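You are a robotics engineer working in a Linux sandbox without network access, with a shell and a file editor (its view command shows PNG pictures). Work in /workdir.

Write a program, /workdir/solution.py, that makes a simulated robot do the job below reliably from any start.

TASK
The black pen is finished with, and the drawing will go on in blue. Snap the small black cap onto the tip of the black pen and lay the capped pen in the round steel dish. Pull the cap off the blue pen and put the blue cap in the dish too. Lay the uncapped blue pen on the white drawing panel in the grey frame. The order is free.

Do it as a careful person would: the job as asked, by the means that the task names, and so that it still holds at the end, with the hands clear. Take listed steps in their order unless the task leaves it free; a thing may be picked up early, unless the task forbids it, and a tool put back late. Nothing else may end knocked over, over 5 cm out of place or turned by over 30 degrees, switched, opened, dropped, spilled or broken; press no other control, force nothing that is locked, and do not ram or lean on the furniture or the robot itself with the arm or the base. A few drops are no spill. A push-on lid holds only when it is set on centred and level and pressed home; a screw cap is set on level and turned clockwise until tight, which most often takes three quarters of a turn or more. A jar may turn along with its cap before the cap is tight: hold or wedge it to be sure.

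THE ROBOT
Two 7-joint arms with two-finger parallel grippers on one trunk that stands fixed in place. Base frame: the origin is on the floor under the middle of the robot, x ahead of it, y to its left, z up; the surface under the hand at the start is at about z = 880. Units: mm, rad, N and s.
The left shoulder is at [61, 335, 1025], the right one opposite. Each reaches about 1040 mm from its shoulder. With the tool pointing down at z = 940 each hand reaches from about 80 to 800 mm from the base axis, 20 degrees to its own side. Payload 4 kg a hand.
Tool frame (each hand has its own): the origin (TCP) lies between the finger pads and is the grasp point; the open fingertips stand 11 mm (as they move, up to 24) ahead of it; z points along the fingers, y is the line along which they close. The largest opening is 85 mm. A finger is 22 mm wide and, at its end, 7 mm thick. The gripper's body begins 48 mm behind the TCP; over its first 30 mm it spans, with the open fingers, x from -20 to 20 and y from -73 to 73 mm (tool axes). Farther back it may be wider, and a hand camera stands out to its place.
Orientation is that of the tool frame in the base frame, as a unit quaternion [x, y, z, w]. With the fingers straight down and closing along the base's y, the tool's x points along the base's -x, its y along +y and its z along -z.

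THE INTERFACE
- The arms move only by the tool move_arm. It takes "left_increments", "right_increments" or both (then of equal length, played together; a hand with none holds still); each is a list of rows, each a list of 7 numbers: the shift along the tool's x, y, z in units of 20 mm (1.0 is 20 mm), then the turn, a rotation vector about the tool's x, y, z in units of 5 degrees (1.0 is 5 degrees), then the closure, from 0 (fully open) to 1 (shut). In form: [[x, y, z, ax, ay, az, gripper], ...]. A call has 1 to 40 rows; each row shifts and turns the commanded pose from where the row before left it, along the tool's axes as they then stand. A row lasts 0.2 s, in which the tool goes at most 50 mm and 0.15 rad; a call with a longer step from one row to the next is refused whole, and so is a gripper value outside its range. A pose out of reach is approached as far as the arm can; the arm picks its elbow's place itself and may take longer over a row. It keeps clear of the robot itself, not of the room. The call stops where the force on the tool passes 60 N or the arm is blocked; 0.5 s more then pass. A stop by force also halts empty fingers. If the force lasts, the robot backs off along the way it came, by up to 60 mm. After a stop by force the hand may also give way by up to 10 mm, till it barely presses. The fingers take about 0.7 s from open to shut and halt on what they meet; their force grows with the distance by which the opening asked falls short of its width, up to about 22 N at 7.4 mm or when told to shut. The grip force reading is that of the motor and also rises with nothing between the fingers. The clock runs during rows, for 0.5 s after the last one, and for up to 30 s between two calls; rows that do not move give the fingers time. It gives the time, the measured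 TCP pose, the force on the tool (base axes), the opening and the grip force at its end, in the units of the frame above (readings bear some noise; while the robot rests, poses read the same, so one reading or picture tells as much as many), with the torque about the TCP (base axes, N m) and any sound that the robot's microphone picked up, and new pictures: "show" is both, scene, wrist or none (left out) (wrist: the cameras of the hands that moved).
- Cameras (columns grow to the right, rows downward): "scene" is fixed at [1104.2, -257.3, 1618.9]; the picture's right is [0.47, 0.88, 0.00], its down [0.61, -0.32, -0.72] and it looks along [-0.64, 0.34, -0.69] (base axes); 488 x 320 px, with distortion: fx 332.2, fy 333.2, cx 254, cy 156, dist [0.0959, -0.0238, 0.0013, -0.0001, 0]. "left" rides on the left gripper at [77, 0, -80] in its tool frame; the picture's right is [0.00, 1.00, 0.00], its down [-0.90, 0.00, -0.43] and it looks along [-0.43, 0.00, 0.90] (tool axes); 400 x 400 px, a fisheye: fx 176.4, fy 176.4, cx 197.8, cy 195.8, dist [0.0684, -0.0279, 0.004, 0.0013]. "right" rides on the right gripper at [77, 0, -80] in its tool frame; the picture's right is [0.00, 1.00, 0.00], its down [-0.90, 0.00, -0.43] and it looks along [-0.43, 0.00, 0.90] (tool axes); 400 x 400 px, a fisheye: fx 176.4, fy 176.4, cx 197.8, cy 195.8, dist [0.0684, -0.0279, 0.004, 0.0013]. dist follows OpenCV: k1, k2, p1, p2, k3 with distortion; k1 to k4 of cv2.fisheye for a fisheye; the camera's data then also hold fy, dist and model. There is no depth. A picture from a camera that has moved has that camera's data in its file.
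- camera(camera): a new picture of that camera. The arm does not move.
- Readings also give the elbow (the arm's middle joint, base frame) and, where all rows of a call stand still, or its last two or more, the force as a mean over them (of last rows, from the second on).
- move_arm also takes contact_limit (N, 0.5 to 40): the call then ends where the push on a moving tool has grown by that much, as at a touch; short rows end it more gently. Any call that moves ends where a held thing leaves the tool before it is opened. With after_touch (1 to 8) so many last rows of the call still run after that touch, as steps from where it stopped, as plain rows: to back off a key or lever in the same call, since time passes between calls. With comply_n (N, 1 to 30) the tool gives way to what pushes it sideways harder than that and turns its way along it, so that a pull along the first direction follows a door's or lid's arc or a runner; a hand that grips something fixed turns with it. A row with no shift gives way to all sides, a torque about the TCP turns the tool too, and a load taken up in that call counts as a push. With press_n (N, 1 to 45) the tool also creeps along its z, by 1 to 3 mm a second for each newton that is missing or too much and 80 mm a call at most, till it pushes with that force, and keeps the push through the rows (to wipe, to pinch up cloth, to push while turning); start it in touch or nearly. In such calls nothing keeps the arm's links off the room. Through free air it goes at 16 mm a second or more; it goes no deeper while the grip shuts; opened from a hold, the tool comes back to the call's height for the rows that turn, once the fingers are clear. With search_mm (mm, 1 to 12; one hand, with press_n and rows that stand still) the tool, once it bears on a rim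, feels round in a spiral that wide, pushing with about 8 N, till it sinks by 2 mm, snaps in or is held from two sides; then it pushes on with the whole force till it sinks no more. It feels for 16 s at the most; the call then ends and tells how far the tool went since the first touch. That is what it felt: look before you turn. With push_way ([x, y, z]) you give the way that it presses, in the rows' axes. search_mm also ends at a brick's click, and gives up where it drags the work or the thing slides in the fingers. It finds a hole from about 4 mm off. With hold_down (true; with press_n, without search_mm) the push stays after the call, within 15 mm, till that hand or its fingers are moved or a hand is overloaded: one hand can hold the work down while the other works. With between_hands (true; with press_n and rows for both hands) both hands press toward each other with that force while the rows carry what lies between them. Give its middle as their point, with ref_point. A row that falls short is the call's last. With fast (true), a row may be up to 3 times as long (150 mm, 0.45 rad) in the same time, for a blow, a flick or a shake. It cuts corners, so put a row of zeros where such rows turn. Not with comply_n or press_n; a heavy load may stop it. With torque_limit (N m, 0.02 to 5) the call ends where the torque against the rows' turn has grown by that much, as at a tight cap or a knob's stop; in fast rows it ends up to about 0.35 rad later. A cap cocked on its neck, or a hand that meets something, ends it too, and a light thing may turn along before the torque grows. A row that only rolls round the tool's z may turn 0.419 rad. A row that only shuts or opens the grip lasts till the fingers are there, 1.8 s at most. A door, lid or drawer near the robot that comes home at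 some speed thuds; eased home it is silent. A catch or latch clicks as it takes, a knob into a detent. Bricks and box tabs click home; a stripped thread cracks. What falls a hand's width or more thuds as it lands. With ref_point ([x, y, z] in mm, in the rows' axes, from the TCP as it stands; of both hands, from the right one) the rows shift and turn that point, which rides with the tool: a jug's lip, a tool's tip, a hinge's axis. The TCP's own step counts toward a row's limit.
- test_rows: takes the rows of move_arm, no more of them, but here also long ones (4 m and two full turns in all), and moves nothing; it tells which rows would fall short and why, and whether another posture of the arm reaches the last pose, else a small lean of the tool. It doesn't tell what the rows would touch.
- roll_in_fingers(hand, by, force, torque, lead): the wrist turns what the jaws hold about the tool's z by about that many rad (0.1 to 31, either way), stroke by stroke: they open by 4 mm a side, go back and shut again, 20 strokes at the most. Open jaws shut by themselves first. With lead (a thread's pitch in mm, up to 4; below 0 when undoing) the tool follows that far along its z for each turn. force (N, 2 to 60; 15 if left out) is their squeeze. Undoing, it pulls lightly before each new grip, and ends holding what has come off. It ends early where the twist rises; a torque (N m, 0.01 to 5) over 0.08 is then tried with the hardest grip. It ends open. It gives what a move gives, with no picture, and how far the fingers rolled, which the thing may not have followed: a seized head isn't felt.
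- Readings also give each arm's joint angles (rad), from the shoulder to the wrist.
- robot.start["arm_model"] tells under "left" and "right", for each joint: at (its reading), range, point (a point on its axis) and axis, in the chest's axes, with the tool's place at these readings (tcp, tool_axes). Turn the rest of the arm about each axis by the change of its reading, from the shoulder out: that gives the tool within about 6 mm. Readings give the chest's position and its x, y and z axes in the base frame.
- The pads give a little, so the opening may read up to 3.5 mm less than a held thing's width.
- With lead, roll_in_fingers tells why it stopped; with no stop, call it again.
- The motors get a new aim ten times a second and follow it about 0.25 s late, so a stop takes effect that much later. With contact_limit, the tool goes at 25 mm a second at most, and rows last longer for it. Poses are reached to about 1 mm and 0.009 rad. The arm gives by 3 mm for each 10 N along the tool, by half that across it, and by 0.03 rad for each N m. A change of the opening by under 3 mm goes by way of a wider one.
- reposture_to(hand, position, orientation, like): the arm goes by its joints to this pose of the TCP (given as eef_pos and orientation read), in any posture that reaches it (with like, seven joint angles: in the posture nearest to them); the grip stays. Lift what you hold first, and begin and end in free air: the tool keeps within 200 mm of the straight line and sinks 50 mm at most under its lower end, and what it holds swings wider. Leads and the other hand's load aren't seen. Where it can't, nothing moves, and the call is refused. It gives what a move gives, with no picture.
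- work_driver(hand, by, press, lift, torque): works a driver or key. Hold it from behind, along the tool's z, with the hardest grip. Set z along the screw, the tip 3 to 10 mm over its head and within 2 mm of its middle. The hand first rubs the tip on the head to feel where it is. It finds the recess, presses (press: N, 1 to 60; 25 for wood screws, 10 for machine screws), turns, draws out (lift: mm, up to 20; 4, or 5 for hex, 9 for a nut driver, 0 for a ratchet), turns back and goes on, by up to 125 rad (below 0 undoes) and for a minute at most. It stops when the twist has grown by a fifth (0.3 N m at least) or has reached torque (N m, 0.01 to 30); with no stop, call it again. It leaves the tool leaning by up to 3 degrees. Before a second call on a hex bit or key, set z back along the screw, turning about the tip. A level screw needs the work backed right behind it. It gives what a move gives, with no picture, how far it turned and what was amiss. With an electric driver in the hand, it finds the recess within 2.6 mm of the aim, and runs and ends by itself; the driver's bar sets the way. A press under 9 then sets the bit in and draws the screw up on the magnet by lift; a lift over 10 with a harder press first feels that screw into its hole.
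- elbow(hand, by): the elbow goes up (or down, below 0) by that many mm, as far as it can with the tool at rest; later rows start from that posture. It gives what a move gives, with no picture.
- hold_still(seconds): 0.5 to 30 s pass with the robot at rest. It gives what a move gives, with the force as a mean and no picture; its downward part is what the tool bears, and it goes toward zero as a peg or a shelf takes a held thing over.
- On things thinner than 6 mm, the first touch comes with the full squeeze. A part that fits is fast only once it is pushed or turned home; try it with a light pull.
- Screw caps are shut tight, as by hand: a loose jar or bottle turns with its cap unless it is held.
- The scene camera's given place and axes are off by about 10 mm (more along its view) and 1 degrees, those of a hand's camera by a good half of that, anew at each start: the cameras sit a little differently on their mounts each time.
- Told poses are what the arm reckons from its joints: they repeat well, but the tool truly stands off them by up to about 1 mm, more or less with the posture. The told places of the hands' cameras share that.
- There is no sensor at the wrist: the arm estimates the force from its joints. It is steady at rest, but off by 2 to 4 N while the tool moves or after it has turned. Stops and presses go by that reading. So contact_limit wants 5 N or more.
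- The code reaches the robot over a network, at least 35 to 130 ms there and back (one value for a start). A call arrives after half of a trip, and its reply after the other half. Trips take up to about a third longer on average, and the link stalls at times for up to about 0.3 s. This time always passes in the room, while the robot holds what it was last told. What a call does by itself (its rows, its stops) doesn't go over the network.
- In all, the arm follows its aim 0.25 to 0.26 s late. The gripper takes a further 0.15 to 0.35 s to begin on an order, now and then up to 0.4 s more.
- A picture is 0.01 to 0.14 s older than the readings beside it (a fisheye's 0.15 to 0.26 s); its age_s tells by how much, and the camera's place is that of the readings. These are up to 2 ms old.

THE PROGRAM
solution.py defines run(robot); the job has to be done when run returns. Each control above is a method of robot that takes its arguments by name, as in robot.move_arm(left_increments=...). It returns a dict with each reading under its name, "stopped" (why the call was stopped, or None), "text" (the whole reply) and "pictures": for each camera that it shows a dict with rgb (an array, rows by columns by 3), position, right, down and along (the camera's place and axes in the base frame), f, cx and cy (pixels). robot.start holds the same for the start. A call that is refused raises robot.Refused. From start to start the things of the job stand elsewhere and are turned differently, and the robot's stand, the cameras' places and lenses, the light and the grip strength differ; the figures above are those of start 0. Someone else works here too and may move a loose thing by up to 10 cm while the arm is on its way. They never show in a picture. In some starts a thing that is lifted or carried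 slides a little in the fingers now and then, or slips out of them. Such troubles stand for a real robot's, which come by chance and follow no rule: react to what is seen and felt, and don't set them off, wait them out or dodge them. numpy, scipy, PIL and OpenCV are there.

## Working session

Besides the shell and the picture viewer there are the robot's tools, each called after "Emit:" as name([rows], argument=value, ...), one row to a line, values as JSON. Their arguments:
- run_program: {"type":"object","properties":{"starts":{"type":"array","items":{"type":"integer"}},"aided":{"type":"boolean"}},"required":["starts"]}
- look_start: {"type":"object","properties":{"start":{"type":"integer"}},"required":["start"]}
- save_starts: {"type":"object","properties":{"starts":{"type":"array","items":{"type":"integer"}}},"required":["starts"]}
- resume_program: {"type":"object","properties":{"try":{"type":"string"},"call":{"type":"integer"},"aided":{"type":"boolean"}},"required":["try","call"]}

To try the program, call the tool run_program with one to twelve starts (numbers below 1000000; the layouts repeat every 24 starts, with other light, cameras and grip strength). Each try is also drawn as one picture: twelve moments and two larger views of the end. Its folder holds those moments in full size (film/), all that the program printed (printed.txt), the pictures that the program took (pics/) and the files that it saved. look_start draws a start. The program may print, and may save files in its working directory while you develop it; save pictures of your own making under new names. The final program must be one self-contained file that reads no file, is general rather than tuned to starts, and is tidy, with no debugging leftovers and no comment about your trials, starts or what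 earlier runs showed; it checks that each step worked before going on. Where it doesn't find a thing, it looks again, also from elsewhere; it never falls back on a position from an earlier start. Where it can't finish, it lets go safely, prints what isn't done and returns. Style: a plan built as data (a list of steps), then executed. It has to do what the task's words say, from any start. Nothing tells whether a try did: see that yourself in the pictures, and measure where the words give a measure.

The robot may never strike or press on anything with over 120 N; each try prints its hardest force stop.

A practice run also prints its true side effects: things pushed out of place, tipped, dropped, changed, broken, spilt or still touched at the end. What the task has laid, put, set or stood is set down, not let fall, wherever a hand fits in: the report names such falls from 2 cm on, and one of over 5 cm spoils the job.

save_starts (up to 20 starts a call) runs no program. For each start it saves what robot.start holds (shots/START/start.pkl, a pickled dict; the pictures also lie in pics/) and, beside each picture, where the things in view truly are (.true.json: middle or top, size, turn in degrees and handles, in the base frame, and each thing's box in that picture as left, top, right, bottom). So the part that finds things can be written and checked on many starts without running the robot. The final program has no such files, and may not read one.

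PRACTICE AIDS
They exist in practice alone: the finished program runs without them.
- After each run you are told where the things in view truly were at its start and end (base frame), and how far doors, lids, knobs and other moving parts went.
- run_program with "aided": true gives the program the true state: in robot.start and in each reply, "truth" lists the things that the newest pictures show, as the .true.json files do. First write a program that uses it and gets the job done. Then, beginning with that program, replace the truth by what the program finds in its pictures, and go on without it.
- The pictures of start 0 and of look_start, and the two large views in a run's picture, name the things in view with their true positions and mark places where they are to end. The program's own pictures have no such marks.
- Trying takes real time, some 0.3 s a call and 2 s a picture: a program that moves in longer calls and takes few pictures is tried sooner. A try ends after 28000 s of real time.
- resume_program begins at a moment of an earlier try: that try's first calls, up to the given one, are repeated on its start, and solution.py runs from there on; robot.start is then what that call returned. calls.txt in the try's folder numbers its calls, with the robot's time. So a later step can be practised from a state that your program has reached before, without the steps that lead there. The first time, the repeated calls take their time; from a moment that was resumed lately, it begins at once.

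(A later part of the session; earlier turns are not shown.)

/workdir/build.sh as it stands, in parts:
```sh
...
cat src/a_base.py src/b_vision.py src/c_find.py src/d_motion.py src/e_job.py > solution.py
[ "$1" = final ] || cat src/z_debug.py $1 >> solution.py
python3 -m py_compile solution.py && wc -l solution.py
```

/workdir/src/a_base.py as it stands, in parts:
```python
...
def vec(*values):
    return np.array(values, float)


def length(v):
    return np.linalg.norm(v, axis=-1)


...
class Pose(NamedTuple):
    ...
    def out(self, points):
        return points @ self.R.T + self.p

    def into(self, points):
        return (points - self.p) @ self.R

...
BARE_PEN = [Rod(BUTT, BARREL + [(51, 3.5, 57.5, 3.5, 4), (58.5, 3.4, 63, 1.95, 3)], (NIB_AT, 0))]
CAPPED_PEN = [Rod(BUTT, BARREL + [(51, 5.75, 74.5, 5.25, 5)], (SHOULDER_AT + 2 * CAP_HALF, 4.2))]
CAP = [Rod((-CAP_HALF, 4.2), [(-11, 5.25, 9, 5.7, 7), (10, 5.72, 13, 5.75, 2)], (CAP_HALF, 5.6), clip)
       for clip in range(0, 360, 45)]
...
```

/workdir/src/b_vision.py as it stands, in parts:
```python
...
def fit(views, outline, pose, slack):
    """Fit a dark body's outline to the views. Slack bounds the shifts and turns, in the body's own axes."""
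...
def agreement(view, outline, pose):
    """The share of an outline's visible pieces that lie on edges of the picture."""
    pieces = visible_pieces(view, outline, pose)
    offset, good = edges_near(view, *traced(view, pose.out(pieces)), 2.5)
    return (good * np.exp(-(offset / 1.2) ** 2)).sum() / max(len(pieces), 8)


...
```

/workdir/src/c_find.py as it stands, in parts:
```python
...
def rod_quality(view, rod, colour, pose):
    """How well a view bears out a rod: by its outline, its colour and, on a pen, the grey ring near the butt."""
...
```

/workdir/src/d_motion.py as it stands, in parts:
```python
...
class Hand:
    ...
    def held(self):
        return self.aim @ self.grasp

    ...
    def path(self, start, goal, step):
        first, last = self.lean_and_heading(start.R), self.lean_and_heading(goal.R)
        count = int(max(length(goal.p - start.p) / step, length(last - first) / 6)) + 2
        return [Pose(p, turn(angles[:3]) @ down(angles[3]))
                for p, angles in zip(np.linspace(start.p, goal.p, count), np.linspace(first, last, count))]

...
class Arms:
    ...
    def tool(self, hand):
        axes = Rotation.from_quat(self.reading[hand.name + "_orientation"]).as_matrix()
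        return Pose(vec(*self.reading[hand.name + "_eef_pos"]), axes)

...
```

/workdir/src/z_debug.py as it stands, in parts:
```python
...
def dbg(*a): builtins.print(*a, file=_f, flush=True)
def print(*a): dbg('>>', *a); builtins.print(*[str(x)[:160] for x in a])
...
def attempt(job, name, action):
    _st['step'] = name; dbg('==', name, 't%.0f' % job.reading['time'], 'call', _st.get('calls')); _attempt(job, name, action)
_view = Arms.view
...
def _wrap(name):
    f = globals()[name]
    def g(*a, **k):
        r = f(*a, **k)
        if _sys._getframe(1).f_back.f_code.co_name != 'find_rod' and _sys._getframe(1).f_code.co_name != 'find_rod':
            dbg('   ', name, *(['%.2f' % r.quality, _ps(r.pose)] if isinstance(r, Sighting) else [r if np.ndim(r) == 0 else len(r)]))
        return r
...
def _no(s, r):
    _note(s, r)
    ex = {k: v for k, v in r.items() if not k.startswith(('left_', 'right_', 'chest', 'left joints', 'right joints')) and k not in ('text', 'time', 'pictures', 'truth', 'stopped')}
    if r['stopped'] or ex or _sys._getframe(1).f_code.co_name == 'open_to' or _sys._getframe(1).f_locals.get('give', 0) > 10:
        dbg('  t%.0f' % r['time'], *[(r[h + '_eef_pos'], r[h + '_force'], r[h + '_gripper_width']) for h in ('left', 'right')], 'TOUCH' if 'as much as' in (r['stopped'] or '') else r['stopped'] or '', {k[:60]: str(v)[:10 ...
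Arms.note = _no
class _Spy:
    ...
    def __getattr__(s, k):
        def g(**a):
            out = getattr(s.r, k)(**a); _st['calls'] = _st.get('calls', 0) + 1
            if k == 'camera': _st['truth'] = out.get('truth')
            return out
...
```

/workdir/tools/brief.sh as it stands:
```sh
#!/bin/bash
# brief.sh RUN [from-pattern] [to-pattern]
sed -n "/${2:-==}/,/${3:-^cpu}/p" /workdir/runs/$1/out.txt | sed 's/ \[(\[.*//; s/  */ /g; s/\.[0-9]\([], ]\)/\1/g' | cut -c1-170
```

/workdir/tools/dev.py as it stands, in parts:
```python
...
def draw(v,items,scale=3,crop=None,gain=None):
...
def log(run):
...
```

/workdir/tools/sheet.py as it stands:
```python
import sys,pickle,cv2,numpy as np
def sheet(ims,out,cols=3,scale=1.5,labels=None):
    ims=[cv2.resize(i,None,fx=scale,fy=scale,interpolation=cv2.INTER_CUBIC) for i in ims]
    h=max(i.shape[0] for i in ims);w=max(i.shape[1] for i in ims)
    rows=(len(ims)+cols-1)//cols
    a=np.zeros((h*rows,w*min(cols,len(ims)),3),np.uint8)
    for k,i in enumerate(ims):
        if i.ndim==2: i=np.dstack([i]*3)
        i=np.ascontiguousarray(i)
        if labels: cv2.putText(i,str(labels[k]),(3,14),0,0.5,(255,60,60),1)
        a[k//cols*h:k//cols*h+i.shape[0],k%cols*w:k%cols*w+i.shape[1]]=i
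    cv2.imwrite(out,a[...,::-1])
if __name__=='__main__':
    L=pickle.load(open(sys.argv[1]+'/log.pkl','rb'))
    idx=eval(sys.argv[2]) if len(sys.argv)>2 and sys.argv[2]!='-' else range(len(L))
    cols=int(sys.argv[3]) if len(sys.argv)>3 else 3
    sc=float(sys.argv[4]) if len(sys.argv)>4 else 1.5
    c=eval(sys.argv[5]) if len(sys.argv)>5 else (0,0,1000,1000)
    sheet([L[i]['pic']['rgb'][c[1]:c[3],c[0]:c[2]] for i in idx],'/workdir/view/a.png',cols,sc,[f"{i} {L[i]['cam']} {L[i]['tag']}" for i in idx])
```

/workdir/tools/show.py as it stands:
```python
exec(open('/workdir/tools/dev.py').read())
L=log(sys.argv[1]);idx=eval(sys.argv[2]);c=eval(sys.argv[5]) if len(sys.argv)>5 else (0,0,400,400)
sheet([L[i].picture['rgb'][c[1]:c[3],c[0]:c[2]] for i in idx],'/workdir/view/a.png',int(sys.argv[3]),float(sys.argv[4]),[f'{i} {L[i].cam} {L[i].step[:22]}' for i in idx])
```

```bash
cd /workdir && tools/brief.sh 016_start9 'pick up the blue pen' | grep -v '^ t.*) *$'; echo ------; tools/brief.sh 016_start12 'look over' 'pick up the black cap' | grep -v '^ t'; tools/brief.sh 016_start12 'lay the blue pen' | grep -v '^ t.*) *$' | head -75
```

```text
== pick up the blue pen t132 call 95
 t140 ([559, 277, 1004], [-1, -0, 0], 23.7) ([555, -205, 962], [4, 4, 2], 28.2) {'right hand out of reach, approached as far as the arm can': 'row 23 (row 23: joint 6 at 
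>> pick up the blue pen: the right hand did not get to its aim
== pick up the blue pen t142 call 103
 t143 ([559, 277, 1004], [0, 0, 0], 23.7) ([556, -205, 963], [5, 3, 1], 28.2) {'right hand out of reach, approached as far as the arm can': 'row 1 (row 1: joint 6 at its 
>> pick up the blue pen: the right hand did not get to its aim
== pick up the blue pen t144 call 110
 t146 ([559, 277, 1004], [0, -0, 0], 23.7) ([557, -205, 965], [4, 3, 1], 28.2) {'right hand out of reach, approached as far as the arm can': 'row 1 (row 1: joint 6 at its
>> pick up the blue pen: the right hand did not get to its aim
== pick up the blue pen t147 call 117
 t148 ([559, 277, 1004], [-0, 0, 1], 23.7) ([558, -204, 965], [4, 5, 2], 28.2) {'right hand out of reach, approached as far as the arm can': 'row 1 (row 1: joint 6 at its
 view 16 right [ 558 -204 966] call 125
 fit_rod 0.89 [ 558. -200 884] h-0 t-0.1
 fit_rod 0.73 [ 566. -200 884] h179 t-0.2
 find_rod 0.89 [ 558. -200 884] h-0 t-0.1
 view 17 right [ 552. -200 929] call 129
 fit_rod 0.78 [ 557 -200 884] h-0 t-1.2
 t162 ([559, 277, 1004], [0, 0, 1], 23.7) ([551, -200, 905], [0, -0, -1], 28.2) TOUCH 
 view 18 right [ 551 -200 942. ] call 138
 fit_rod 0.96 [ 556 -200 920] h-0 t0.1
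 fit_rod 0.95 [ 557 -200 921] h-0 t-0.8
 grasp right [-7 -0. 20] h0 t35 change [-0 0. -0. ] [ 0. -0 0. ]
== pull the cap off the blue pen t168 call 138
 view 19 left [466 -52 947] call 146
 fit_rod 0.99 [ 480 -166 933] h89 t-0.0
 fit_rod 0.99 [ 480 -166 933] h89 t-0.0
 grasp right [-7 0. 20] h0 t35 change [-0 0. -0] [ 0. -0. 0.]
 t190 ([467, -42, 947], [1, 0, -0], 11.5) ([494, -171, 948], [-0, -1, -3], 10.9) {'heard': 'pop'}
 view 20 left [466 -42 947] call 152
 fit_rod 0.64 [ 479 -181. 933] h89 t-0.0
 fit_rod 0.96 [ 479 -164 933] h89 t0.1
== lay the blue pen on the drawing panel t191 call 152
!! drop ['lay the blue pen', 'right', 0, 0] [623, -35, 949]
>> lay the blue pen on the drawing panel: the blue pen slipped out of the fingers
== pick up the blue pen t203 call 155
 view 21 right [ 630. 22 1029] call 160
 fit_rod 0.75 [612. -34 885] h45 t-0.1
 fit_rod 0.47 [607 -39 888. ] h-135 t0.9
 find_rod 0.75 [612. -34 885] h45 t-0.1
 find_rod 0.00 None
 view 22 right [607 -39 960] call 164
 fit_rod 0.59 [611 -34 885] h45 t0.0
 fit_rod 0.39 [605 -40 888] h-134 t0.2
 find_rod 0.59 [611 -34 885] h45 t0.0
 view 23 right [ 561 -34 1030] call 168
 fit_rod 0.61 [611 -34 884] h45 t0.1
 fit_rod 0.39 [606 -40 888] h-134 t0.2
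 find_rod 0.61 [611 -34 884] h45 t0.1
 find_rod 0.00 None
 view 24 right [ 600 -60 1030] call 172
 fit_rod 0.49 [611 -34 884] h45 t0.0
 fit_rod 0.38 [606 -40 887] h-134 t0.0
 find_rod 0.49 [611 -34 884] h45 t0.0
 find_rod 0.00 None
 view 25 right [ 679 39 1049] call 176
 find_rod 0.00 None
 find_rod 0.00 None
 view 26 right [ 400 -109 1089] call 180
 fit_rod 0.56 [611 -35 885] h45 t-0.5
 fit_rod 0.44 [605 -40 886. ] h-134 t0.0
 find_rod 0.56 [611 -35 885] h45 t-0.5
 find_rod 0.00 None
 view 27 right [ 599 -281 1049] call 184
 fit_rod 0.74 [612 -34 886. ] h45 t-0.5
 fit_rod 0.49 [605 -42 886] h-134 t-0.6
 fit_rod 0.35 [ 901 -426 883] h175 t-0.0
 fit_rod 0.34 [ 909 -427. 884] h-6 t-0.6
 find_rod 0.74 [612 -34 886. ] h45 t-0.5
 view 28 right [608 -38 962] call 188
 fit_rod 0.74 [611 -34 884] h45 t0.1
 fit_rod 0.41 [607 -39 886] h-134 t0.0
 find_rod 0.74 [611 -34 884] h45 t0.1
 view 29 right [606 -39. 929] call 192
 fit_rod 0.50 [611 -34 886. ] h45 t-0.3
>> pick up the blue pen: the blue pen is no longer where it was seen
== pick up the blue pen t242 call 192
 view 30 right [606 -39 960] call 196
 fit_rod 0.67 [611 -34 885] h45 t0.0
 fit_rod 0.36 [606. -40 889] h-134 t0.3
 find_rod 0.67 [611 -34 885] h45 t0.0
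 view 31 right [ 561 -34 1029] call 200
 fit_rod 0.51 [611 -34 883] h45 t0.1
 fit_rod 0.34 [605 -41 888] h-134 t0.2
 find_rod 0.51 [611 -34 883] h45 t0.1
 find_rod 0.00 None
 view 32 right [ 600 -60 1029] call 204
 fit_rod 0.53 [611 -34 884] h45 t0.0
 fit_rod 0.44 [606 -40 887] h-134 t0.1
 find_rod 0.53 [611 -34 884] h45 t0.0
 find_rod 0.00 None
 view 33 right [ 679 40 1050] call 208
 find_rod 0.00 None
 find_rod 0.00 None
 view 34 right [ 400 -111 1089] call 212
 fit_rod 0.45 [612 -34 885] h45 t-0.5
 fit_rod 0.38 [606 -40 886] h-134 t-0.0
 find_rod 0.45 [612 -34 885] h45 t-0.5
 find_rod 0.00 None
 view 35 right [ 599 -280. 1049] call 216
 fit_rod 0.78 [612 -35. 885] h45 t-0.4
 fit_rod 0.52 [606 -41 885] h-134 t-0.5
 fit_rod 0.35 [ 898 -426 884. ] h175 t0.5
 fit_rod 0.33 [ 907 -426 885] h-6 t-0.5
 find_rod 0.78 [612 -35. 885] h45 t-0.4
 view 36 right [608 -39 961] call 220
 fit_rod 0.70 [611 -34 884] h45 t0.1
 fit_rod 0.41 [605 -41 887] h-134 t0.2
 find_rod 0.70 [611 -34 884] h45 t0.1
 view 37 right [607 -39 930] call 224
 fit_rod 0.70 [612. -34 886] h45 t-0.5
 t277 ([409, 299, 943], [0, -0, 1], 11.5) ([607, -39, 905], [-0, -0, 1], 28.2) TOUCH 
 view 38 right [607 -38 941] call 233
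 fit_rod 0.48 [611 -34 920] h45 t0.3
 fit_rod 0.43 [611 -34 921] h45 t2.6
 t291 ([409, 299, 943], [0, -1, 2], 11.5) ([474, -93, 906], [1, -0, 2], 10.9) TOUCH 
>> pick up the blue pen: the blue pen was not made out in the fingers
== withdraw the left hand t297 call 239
 t310 ([474, -167, 904], [0, 0, 1], 11.2) ([408, -446, 1030], [1, 0, 1], 24.0) TOUCH 
== withdraw the right hand t319 call 247
== check that all lies in its place t322 call 248
 view 39 left [ 559 282 1008] call 251
 fit_rod 0.89 [558 282 914] h-90 t-12.9
== withdraw the left hand t325 call 251
== withdraw the right hand t328 call 252
>> Not done: pick up the blue pen; lay the blue pen on the drawing panel; pick up the blue cap; lay the blue cap in the dish
cpu 29 calls 253 views 40
------
== look over the bench t20 call 6
 view 0 right [ 400 -110 1089] call 10
 fit_rod 0.93 [559 -0. 885] h0 t-0.5
 fit_rod 0.54 [550 -0 886] h179 t-0.0
 fit_rod 0.22 [ 282 -168 885] h85 t-1.3
 fit_rod 0.33 [ 286 -174 883] h-88 t0.2
 fit_rod 0.26 [ 286. -499. 889] h1 t-0.5
 fit_rod 0.30 [ 275 -498 890] h-178 t0.1
 fit_rod 0.23 [ 292 -499 889] h2 t-0.7
 fit_rod 0.22 [ 294. -499 889] h-179 t0.3
 fit_rod 0.54 [692 -15 886. ] h91 t0.2
 fit_rod 0.45 [693. -21 885] h-89 t-0.2
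 fit_rod 0.25 [556 138 885] h175 t0.0
 fit_rod 0.16 [560 138 885] h-7 t-0.6
 fit_rod 0.21 [523 141 885] h167 t0.8
 fit_rod 0.27 [516 144 886] h-6 t0.6
 fit_rod 0.17 [284 134 883] h91 t-0.0
 fit_rod 0.19 [278 134 886] h-88 t0.0
 fit_rod 0.25 [482 217 885] h90 t0.1
 fit_rod 0.23 [482 212 884] h-88 t0.2
 fit_rod 0.26 [281 -8 884] h82 t0.6
 fit_rod 0.28 [280 -1 886. ] h-97 t-0.6
 fit_rod 0.00 [ 560 -249. 887] h0 t0.3
 fit_rod 0.00 [ 564 -249 886] h179 t-0.2
 find_rod 0.93 [559 -0. 885] h0 t-0.5
 fit_rod 0.96 [ 560 -252 882] h-0 t-1.0
 fit_rod 0.82 [ 568 -252 882] h179 t0.9
 find_rod 0.96 [ 560 -252 882] h-0 t-1.0
 fit_rod 0.52 [692 3 885] h89 t-0.0
 fit_rod 0.55 [692 1 885] h-90 t-0.0
 fit_rod 0.57 [692 -56 885] h90 t-0.0
 fit_rod 0.61 [692 -55 885] h-91 t0.0
 fit_rod 0.42 [528. 139 885] h161 t-0.1
 fit_rod 0.42 [529 139 885] h-18 t0.1
 fit_rod 0.31 [ 286 -127. 885] h90 t0.0
 fit_rod 0.31 [ 287. -126 885] h-91 t0.0
 fit_rod 0.45 [ 506 -136 885] h129 t-0.0
 fit_rod 0.48 [ 497 -125 885] h-47 t-0.0
 fit_rod 0.29 [286 -12 885] h92 t0.0
 fit_rod 0.16 [278 -12 885] h-97 t0.0
 fit_rod 0.55 [ 274 -328 885] h51 t-0.1
 fit_rod 0.54 [ 282 -318 885] h-128 t-0.1
 fit_rod 0.31 [ 276 -203 885] h88 t-0.0
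 fit_rod 0.32 [ 286 -199 885] h-92 t0.0
 fit_rod 0.32 [329 -35 885] h-173 t-0.1
 fit_rod 0.37 [328 -35 885] h0 t0.0
 fit_rod 0.50 [ 338 -127. 885] h91 t-0.0
 fit_rod 0.50 [ 337 -126 885] h-92 t0.0
 find_rod 0.96 [ 502 -130. 893] h-169 t-90.0
 view 1 left [ 399 270 1090] call 14
 find_dish 0.70 [547 200 893. ] h-0 t-0.0
 view 2 right [ 599 -61. 1030] call 18
 find_panel 0.82 [802. 76 885. ] h90 t0.0
== pick up the black pen t38 call 18
>> pick up the black pen: what looks like the black pen is out of reach
== pick up the black pen t40 call 29
 view 3 left [ 509 -0 1029] call 34
 fit_rod 0.92 [557 -0 885. ] h-0 t0.2
 fit_rod 0.59 [550 -0 887] h179 t0.3
 fit_rod 0.39 [690 70 885] h89 t0.4
 fit_rod 0.36 [691 54 885] h-88 t-0.1
 fit_rod 0.48 [690 159 885] h89 t-0.1
 fit_rod 0.54 [690 144 885. ] h-90 t-0.2
 fit_rod 0.00 [ 560 -244 889] h0 t-0.1
 fit_rod 0.00 [ 562 -244 889] h178 t-0.2
 fit_rod 0.09 [548 139 887] h172 t-0.3
 fit_rod 0.09 [548 139 887] h-7 t0.2
 fit_rod 0.13 [493. 161. 886] h150 t-0.2
 fit_rod 0.26 [485. 163 886] h-29 t0.3
 fit_rod 0.23 [480 181 883] h113 t-0.5
 fit_rod 0.17 [476 189 885] h-62 t-0.0
 fit_rod 0.26 [614 196 882] h77 t-0.6
 fit_rod 0.20 [615 198 883] h-100 t0.5
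 fit_rod 0.25 [658 251 884] h48 t0.0
 fit_rod 0.25 [651 244 883. ] h-129 t-0.5
 fit_rod 0.42 [706 311 888] h53 t-0.8
 fit_rod 0.65 [701 307 887] h-126 t0.5
 find_rod 0.92 [557 -0 885. ] h-0 t0.2
 fit_rod 0.26 [492 156 912] h112 t-0.7
 fit_rod 0.14 [487 167 915] h-65 t-0.0
 fit_rod 0.10 [509 134 916] h160 t-0.3
 fit_rod 0.27 [498 136 916] h-20 t0.4
 fit_rod 0.18 [562 118 917] h171 t-0.2
 fit_rod 0.12 [555. 119 916] h-8 t0.1
 fit_rod 0.23 [609 171 912. ] h80 t-0.7
 fit_rod 0.13 [609 172 912. ] h-99 t0.8
 find_rod 0.27 [498 136 916] h-20 t0.4
 view 4 left [558. 0 959] call 38
 fit_rod 0.91 [558 -0 885] h-0 t-0.0
 fit_rod 0.52 [552 -0 887] h178 t0.9
 fit_rod 0.14 [693. 0. 883.] h88 t0.1
 fit_rod 0.17 [692 -15. 887. ] h-91 t0.1
 fit_rod 0.14 [539 137. 885] h11 t0.6
 fit_rod 0.09 [539 137 885] h-169 t-0.4
 fit_rod 0.11 [565 140 884] h8 t-0.1
 fit_rod 0.19 [573. 142 886] h-175 t1.1
 fit_rod 0.21 [ 465 -163. 888] h43 t0.6
 fit_rod 0.24 [ 460 -167 889] h-136 t-1.0
 find_rod 0.91 [558 -0 885] h-0 t-0.0
 view 5 left [557 -0 928] call 42
 fit_rod 0.90 [558 -0 885] h-0 t-0.4
 view 6 left [558 0 939] call 51
 fit_rod 0.98 [557 0 920] h-0 t-0.8
 fit_rod 0.98 [557 0 920] h-0 t-0.9
 grasp left [-0 -0. 19. ] h0 t0 change [-0 0. -0] [ 0. -0 0. ]
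== pick up the black cap t65 call 51
start 12 [['lay the blue pen', 'left', 1, 0]] /workdir/runs/016_start12
== calibrate the left camera t0 call None
== calibrate the right camera t8 call 3
== look over the bench t20 call 6
 view 0 right [ 400 -110 1089] call 10
 fit_rod 0.93 [559 -0. 885] h0 t-0.5
 fit_rod 0.54 [550 -0 886] h179 t-0.0
 fit_rod 0.22 [ 282 -168 885] h85 t-1.3
 fit_rod 0.33 [ 286 -174 883] h-88 t0.2
 fit_rod 0.26 [ 286. -499. 889] h1 t-0.5
 fit_rod 0.30 [ 275 -498 890] h-178 t0.1
 fit_rod 0.23 [ 292 -499 889] h2 t-0.7
 fit_rod 0.22 [ 294. -499 889] h-179 t0.3
 fit_rod 0.54 [692 -15 886. ] h91 t0.2
 fit_rod 0.45 [693. -21 885] h-89 t-0.2
 fit_rod 0.25 [556 138 885] h175 t0.0
 fit_rod 0.16 [560 138 885] h-7 t-0.6
 fit_rod 0.21 [523 141 885] h167 t0.8
 fit_rod 0.27 [516 144 886] h-6 t0.6
 fit_rod 0.17 [284 134 883] h91 t-0.0
 fit_rod 0.19 [278 134 886] h-88 t0.0
 fit_rod 0.25 [482 217 885] h90 t0.1
 fit_rod 0.23 [482 212 884] h-88 t0.2
 fit_rod 0.26 [281 -8 884] h82 t0.6
 fit_rod 0.28 [280 -1 886. ] h-97 t-0.6
 fit_rod 0.00 [ 560 -249. 887] h0 t0.3
 fit_rod 0.00 [ 564 -249 886] h179 t-0.2
 find_rod 0.93 [559 -0. 885] h0 t-0.5
 fit_rod 0.96 [ 560 -252 882] h-0 t-1.0
 fit_rod 0.82 [ 568 -252 882] h179 t0.9
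 find_rod 0.96 [ 560 -252 882] h-0 t-1.0
 fit_rod 0.52 [692 3 885] h89 t-0.0
 fit_rod 0.55 [692 1 885] h-90 t-0.0
 fit_rod 0.57 [692 -56 885] h90 t-0.0
 fit_rod 0.61 [692 -55 885] h-91 t0.0
 fit_rod 0.42 [528. 139 885] h161 t-0.1
 fit_rod 0.42 [529 139 885] h-18 t0.1
 fit_rod 0.31 [ 286 -127. 885] h90 t0.0
 fit_rod 0.31 [ 287. -126 885] h-91 t0.0
 fit_rod 0.45 [ 506 -136 885] h129 t-0.0
 fit_rod 0.48 [ 497 -125 885] h-47 t-0.0
 fit_rod 0.29 [286 -12 885] h92 t0.0
 fit_rod 0.16 [278 -12 885] h-97 t0.0
 fit_rod 0.55 [ 274 -328 885] h51 t-0.1
 fit_rod 0.54 [ 282 -318 885] h-128 t-0.1
 fit_rod 0.31 [ 276 -203 885] h88 t-0.0
 fit_rod 0.32 [ 286 -199 885] h-92 t0.0
 fit_rod 0.32 [329 -35 885] h-173 t-0.1
 fit_rod 0.37 [328 -35 885] h0 t0.0
 fit_rod 0.50 [ 338 -127. 885] h91 t-0.0
 fit_rod 0.50 [ 337 -126 885] h-92 t0.0
 find_rod 0.96 [ 502 -130. 893] h-169 t-90.0
 view 1 left [ 399 270 1090] call 14
 find_dish 0.70 [547 200 893. ] h-0 t-0.0
 view 2 right [ 599 -61. 1030] call 18
 find_panel 0.82 [802. 76 885. ] h90 t0.0
== pick up the black pen t38 call 18
>> pick up the black pen: what looks like the black pen is out of reach
== pick up the black pen t40 call 29
 view 3 left [ 509 -0 1029] call 34
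 fit_rod 0.92 [557 -0 885. ] h-0 t0.2
 fit_rod 0.59 [550 -0 887] h179 t0.3
 fit_rod 0.39 [690 70 885] h89 t0.4
 fit_rod 0.36 [691 54 885] h-88 t-0.1
 fit_rod 0.48 [690 159 885] h89 t-0.1
 fit_rod 0.54 [690 144 885. ] h-90 t-0.2
 fit_rod 0.00 [ 560 -244 889] h0 t-0.1
 fit_rod 0.00 [ 562 -244 889] h178 t-0.2
 fit_rod 0.09 [548 139 887] h172 t-0.3
 fit_rod 0.09 [548 139 887] h-7 t0.2
 fit_rod 0.13 [493. 161. 886] h150 t-0.2
 fit_rod 0.26 [485. 163 886] h-29 t0.3
 fit_rod 0.23 [480 181 883] h113 t-0.5
 fit_rod 0.17 [476 189 885] h-62 t-0.0
 fit_rod 0.26 [614 196 882] h77 t-0.6
```

```bash
cd /workdir && python3 - <<'E'
p='src/z_debug.py';s=open(p).read()
old=s[s.index("    def g(*a, **k):\n        r = f(*a, **k)"):s.index("            dbg('   ', name")]
s=s.replace(old,"""    def g(*a, **k):
        _st['depth'] = _st.get('depth', 0) + 1; r = f(*a, **k); _st['depth'] -= 1
        if not _st['depth']:
""")
s=s.replace("{k[:60]: str(v)[:100] for","{k[:22]: str(v)[:130] for")
s=s.replace("dbg('==', name, 't%.0f' % job.reading['time'], 'call', _st.get('calls'))","dbg('==', name, 't%.0f' % job.reading['time'], 'call', _st.get('calls'), '[([', *[(np.array(job.reading[h + '_joint angles']), job.reading[h + '_elbow']) for h in ('left', 'right')])")
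s=s.replace("            if k == 'camera': _st","            if k == 'test_rows' and 'every row is in reach' not in out: dbg('  test:', out[:400])\n            if k == 'camera': _st")
open(p,'w').write(s)
E
grep 'joint 6' runs/016_start9/out.txt | head -2 | cut -c150-; tools/brief.sh 016_start12 '== lay the blue pen' | grep -v '^ t.*) *$' | awk '/fit_rod/{a[n++]=$0;next} /find_rod/{n=0;print;next} {for(i=0;i<n;i++)print a[i];n=0;print}' | sed -n '1,60p'; python3 tools/show.py 016_start9 "[21,22,29,38]" 4 1
```

```text
r as the arm can': 'row 23 (row 23: joint 6 at its end (1 is at the shoulder); short by 4.0 mm and 0.07 rad)'}
as the arm can': 'row 1 (row 1: joint 6 at its end (1 is at the shoulder); short by 3.0 mm and 0.07 rad)'}
== lay the blue pen on the drawing panel t173 call 142
!! drop ['lay the blue pen', 'left', 0, 0] [425, 173, 944]
>> lay the blue pen on the drawing panel: the blue cap slipped out of the fingers
== lay the blue pen on the drawing panel t186 call 145
 view 22 right [673 -24 948] call 148
 find_panel 0.76 [800 75 885. ] h90 t0.0
 clutter_on 316
 view 23 right [795 43 942] call 153
 fit_rod 0.72 [799 46. 923] h29 t-0.9
 fit_rod 0.89 [802 47 924] h29 t-4.3
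 grasp right [-4. 0. 19] h0 t39 change [ 1 0. -2] [ 0. -4 0. ]
 t198 ([409, 322, 1030], [0, -0, 0], 0.0) ([793, 40, 911], [-0, 1, 1], 10.8) TOUCH 
 view 24 right [792 40 982] call 161
 fit_rod 0.92 [800 45 893] h29 t0.1
== pick up the blue cap t204 call 161
 view 25 left [ 364 250 1030. ] call 167
 find_rod 0.68 [480 144 885] h-165 t-0.1
 find_rod 0.00 None
 view 26 left [484 146 960] call 172
 find_rod 0.96 [481. 144 885] h-165 t0.0
 find_rod 0.53 [473 143 906] h-72 t-90.0
 view 27 left [484 144 930] call 177
 fit_rod 0.82 [480 144 886] h-165 t-0.3
 t227 ([484, 146, 924], [-0, -0, 2], 28.1) ([409, -133, 1031], [0, -0, -0], 23.5) TOUCH 
>> pick up the blue cap: the fingers met something above the blue cap
== pick up the blue cap t230 call 183
 view 28 left [484 145 959] call 187
 find_rod 0.97 [480 144 885] h15 t-0.3
 find_rod 0.60 [473 143 906] h-79 t-90.0
 view 29 left [476 143 928] call 192
 fit_rod 0.55 [480 144 885] h15 t-0.6
>> pick up the blue cap: the blue cap is no longer where it was seen
== pick up the blue cap t242 call 192
 view 30 left [476 142 959] call 197
 find_rod 0.80 [480 144 893] h75 t-90.0
 find_rod 0.57 [487 146 906] h90 t-90.0
 view 31 left [477 138. 971. ] call 201
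 find_rod 0.91 [480 144 885] h15 t-0.5
 find_rod 0.10 [483 139 906] h5 t-90.0
 view 32 left [476 142 960. ] call 205
 find_rod 0.81 [480 144 893] h76 t-90.0
 find_rod 0.60 [487 146. 906] h104 t-90.0
 view 33 left [476 138. 970] call 209
 find_rod 0.93 [480 144 885] h15 t-0.5
 find_rod 0.15 [482 138 906] h9 t-90.0
 view 34 left [477 144 960] call 213
 find_rod 0.79 [480 144 893] h73 t-90.0
 find_rod 0.55 [488. 147 906] h94 t-90.0
 view 35 left [476 137 970] call 217
 find_rod 0.93 [480 144 885] h16 t-0.5
 find_rod 0.14 [483 138 906] h14 t-90.0
>> pick up the blue cap: the blue cap was not seen twice in one place
== pick up the blue cap t285 call 217
 view 36 left [476 144 960] call 221
 find_rod 0.82 [480 144 893] h53 t-90.0
 find_rod 0.54 [487 146 906] h116 t-90.0
 view 37 left [476 137 970] call 225
 find_rod 0.92 [480 144 885] h16 t-0.4
 find_rod 0.12 [483 138 906] h3 t-90.0
 view 38 left [476 143 960] call 229
```

View /workdir/view/a.png

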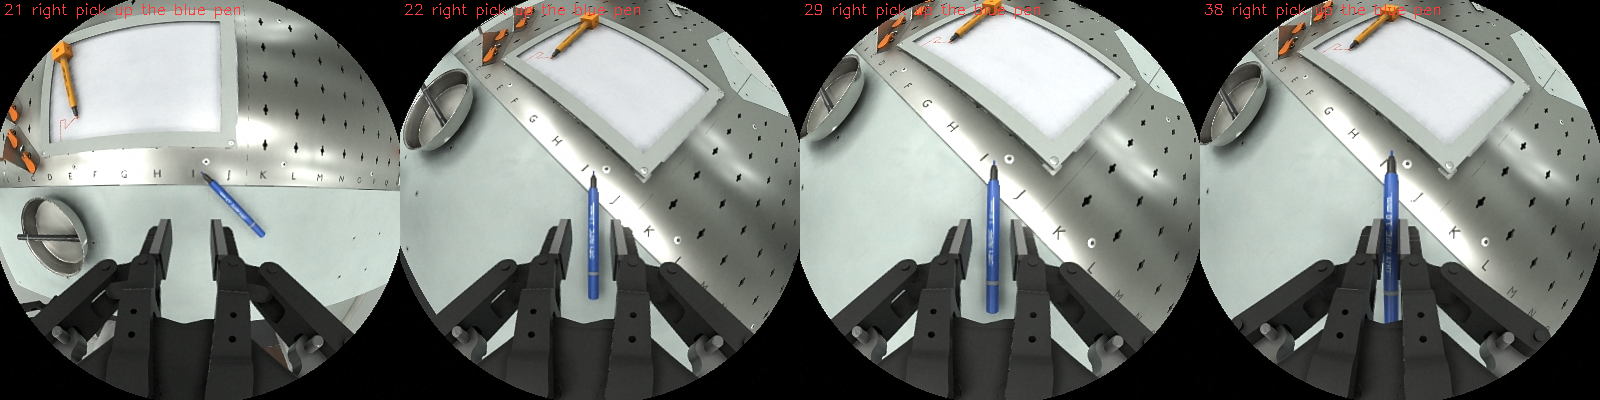

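```bash
cd /workdir && cat > /tmp/t.py <<'E'
exec(open('/workdir/tools/dev.py').read())
import os
for d in sorted(glob.glob('runs/01[3-6]*')):
    L=log(os.path.basename(d));tr={}
    for v in L:
        for h,(n,p) in v.l['held'].items():
            c=[t for t in v.l['truth'] or [] if t['name']==('pen cap' if 'cap' in n else 'pen') and length(vec(*t['centre'])-p[0])<25]
            if c:
                t=min(c,key=lambda t:length(vec(*t['centre'])-p[0]));tr.setdefault(n,[]).append(v.tool[h].into(vec(*t['centre'])))
    print(d[5:],*['%s %s'%(n,np.round(np.ptp(a,axis=0)).astype(int)) for n,a in tr.items() if np.ptp(a,axis=0).max()>2.2],end=' | ')
E
python3 /tmp/t.py; echo; grep -E 'view (19|2[0-4]) ' runs/016_start12/out.txt
```

```text
013_start10 | 013_start11 | 013_start13 | 013_start14 | 013_start16 | 013_start4 | 014_start0 | 014_start13 | 014_start19 | 014_start21 blue pen [2 3 2] | 014_start3 | 014_start4 blue cap [1 2 3] | 015_start40 | 015_start41 | 015_start42 | 015_start44 | 015_start46 | 015_start47 | 015_start49 blue cap [1 0 3] | 015_start50 black pen [1 2 2] | 015_start53 | 015_start54 | 015_start55 | 015_start56 | 016_start1 | 016_start12 | 016_start2 | 016_start5 black pen [3 1 1] | 016_start7 | 016_start9 | 
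 view 19 right [ 551.3 -249.8  942.3] call 128 [([547, 215, 916], 168, 102), ([558, -250, 921], -91, 90), ([620, -251, 920], -91, 90), ([546, 154, 902], -179, 102), ([730, -473, 893], -70, 0)]
 view 20 left [466.2 -52.1 947.2] call 136 [([547, 215, 916], 168, 102), ([480, -166, 934], -5, 90), ([480, -104, 933], -7, 90), ([546, 154, 902], -179, 102), ([730, -473, 893], -70, 0)]
 view 21 left [467.9 -42.9 946.8] call 142 [([547, 215, 916], 168, 102), ([480, -166, 934], 5, 90), ([481, -49, 933], -10, 90), ([546, 154, 902], -179, 102), ([730, -473, 893], -70, 0)]
 view 22 right [673.5 -24.2 948.5] call 148 [([547, 215, 916], 168, 102), ([680, -21, 927], -61, 90), ([480, 145, 886], 105, 90), ([546, 154, 902], -179, 102)]
 view 23 right [795.4  43.4 942.4] call 153 [([547, 215, 916], 168, 102), ([801, 47, 921], -61, 90), ([480, 145, 886], 105, 90), ([546, 154, 902], -179, 102)]
 view 24 right [792.8  40.5 982.4] call 161 [([547, 215, 916], 168, 102), ([800, 45, 890], -61, 90), ([480, 145, 886], 105, 90), ([546, 154, 902], -179, 102)]
```

```bash
cd /workdir && cat > /tmp/t.py <<'E'
exec(open('/workdir/tools/dev.py').read())
ims=[]
for run,n,h,rods,col in [('016_start12',23,'right',BARE_PEN,'blue'),('015_start46',18,'left',CAPPED_PEN,'black'),('014_start4',11,'right',CAP,'black')]:
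    v=log(run)[n]
    for sl in [(12,1.2,3,.1,3,1),(25,1.2,10,.1,30,1)]:
        fs=[(r,fit([v],r.outline,v.held[h],sl)) for r in rods];r,p=max(fs,key=lambda f:rod_quality(v,f[0],col,f[1]))
        print(run,r.clip,round(rod_quality(v,r,col,p),2),round(agreement(v,r.outline,p),2),v.tool[h].into(p.p),p.axis)
        ims.append(draw(v,[(r.outline,p)],4 if rods is not CAP else 8,(60,170) if rods is not CAP else (30,85)))
sheet(ims,'view/a.png',6,1)
E
python3 /tmp/t.py
```

```text
016_start12 None 0.72 0.84 [-6.64 -0.   18.68] [ 0.87  0.48 -0.02]
016_start12 None 0.89 0.89 [-3.98  0.06 19.52] [ 0.87  0.49 -0.08]
015_start46 None 0.76 0.76 [-2.15 -0.13 18.58] [ 0.   -1.   -0.01]
015_start46 None 0.71 0.71 [-1.85  0.1  16.1 ] [ 0.   -0.99  0.15]
014_start4 0 0.76 0.76 [ 2.03  0.07 24.52] [-0.01  1.   -0.  ]
014_start4 0 0.82 0.82 [ 1.76  0.06 24.63] [0.01 1.   0.02]
```

View /workdir/view/a.png

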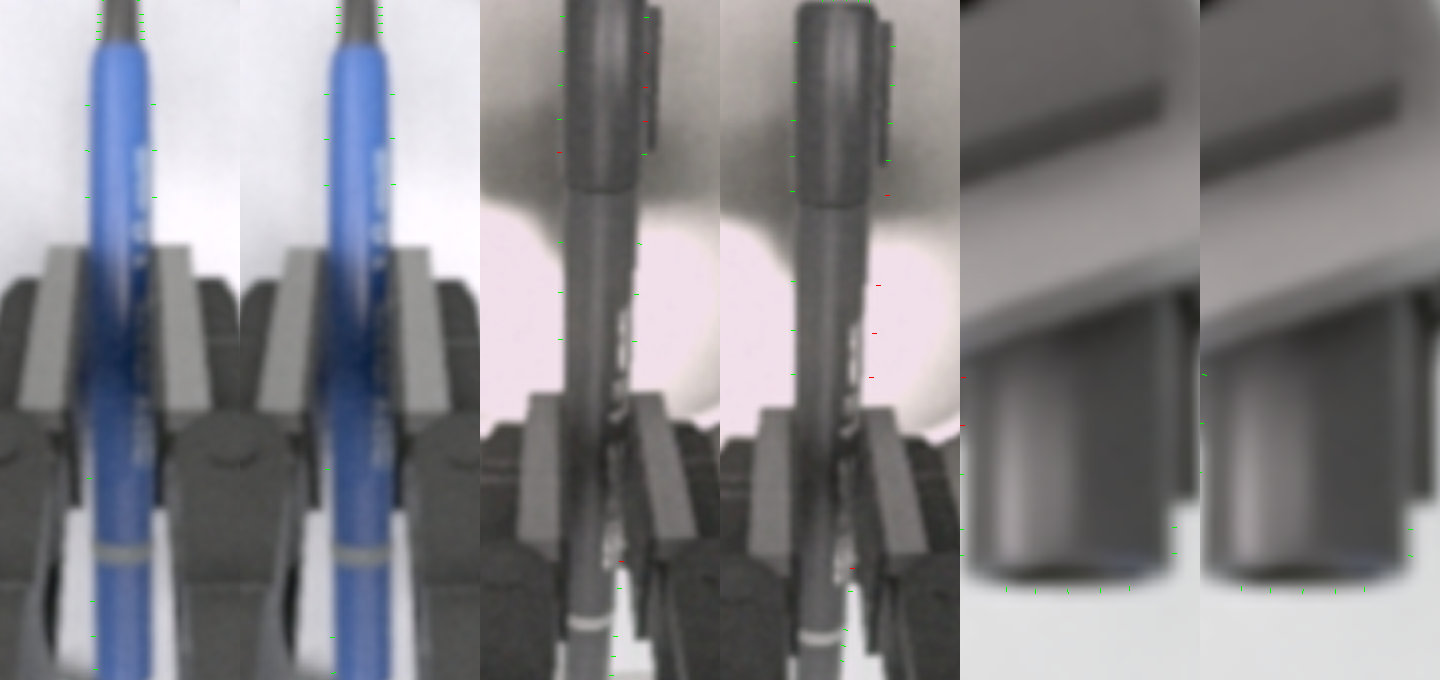

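```bash
cd /workdir && python3 - <<'E'
import pickle,numpy as np
d=pickle.load(open('shots/9/start.pkl','rb'))
m=d['arm_model']['right']
print(m.keys() if hasattr(m,'keys') else type(m))
for j in m['joints']: print(j)
print(m['tcp'],d['right_joint angles'],d['right_eef_pos'],d['right_elbow'],d['chest position'])
for s in range(0,40):
    d=pickle.load(open(f'shots/{s}/start.pkl','rb'));print(s,np.round(d['right_joint angles'],1)[[0,2,4]],np.round(d['left_joint angles'],1)[[0,2,4]],round(d['chest position'][2]),end=' | ')
E
ls tools old; grep -n "joint" runs/016_start9/pics/*right.json | head -3
```

```text
dict_keys(['at', 'range', 'point', 'axis', 'slides', 'tcp', 'tool_axes'])
old:
e1.py
e2.py
e3.py
lib0.py
lib1.py

tools:
brief.sh
cam.py
dev.py
gripmodel.py
inject.py
meas.py
mkinject.py
sheet.py
show.py
truth.pyTraceback (most recent call last):
  File "<stdin>", line 5, in <module>
KeyError: 'joints'
```

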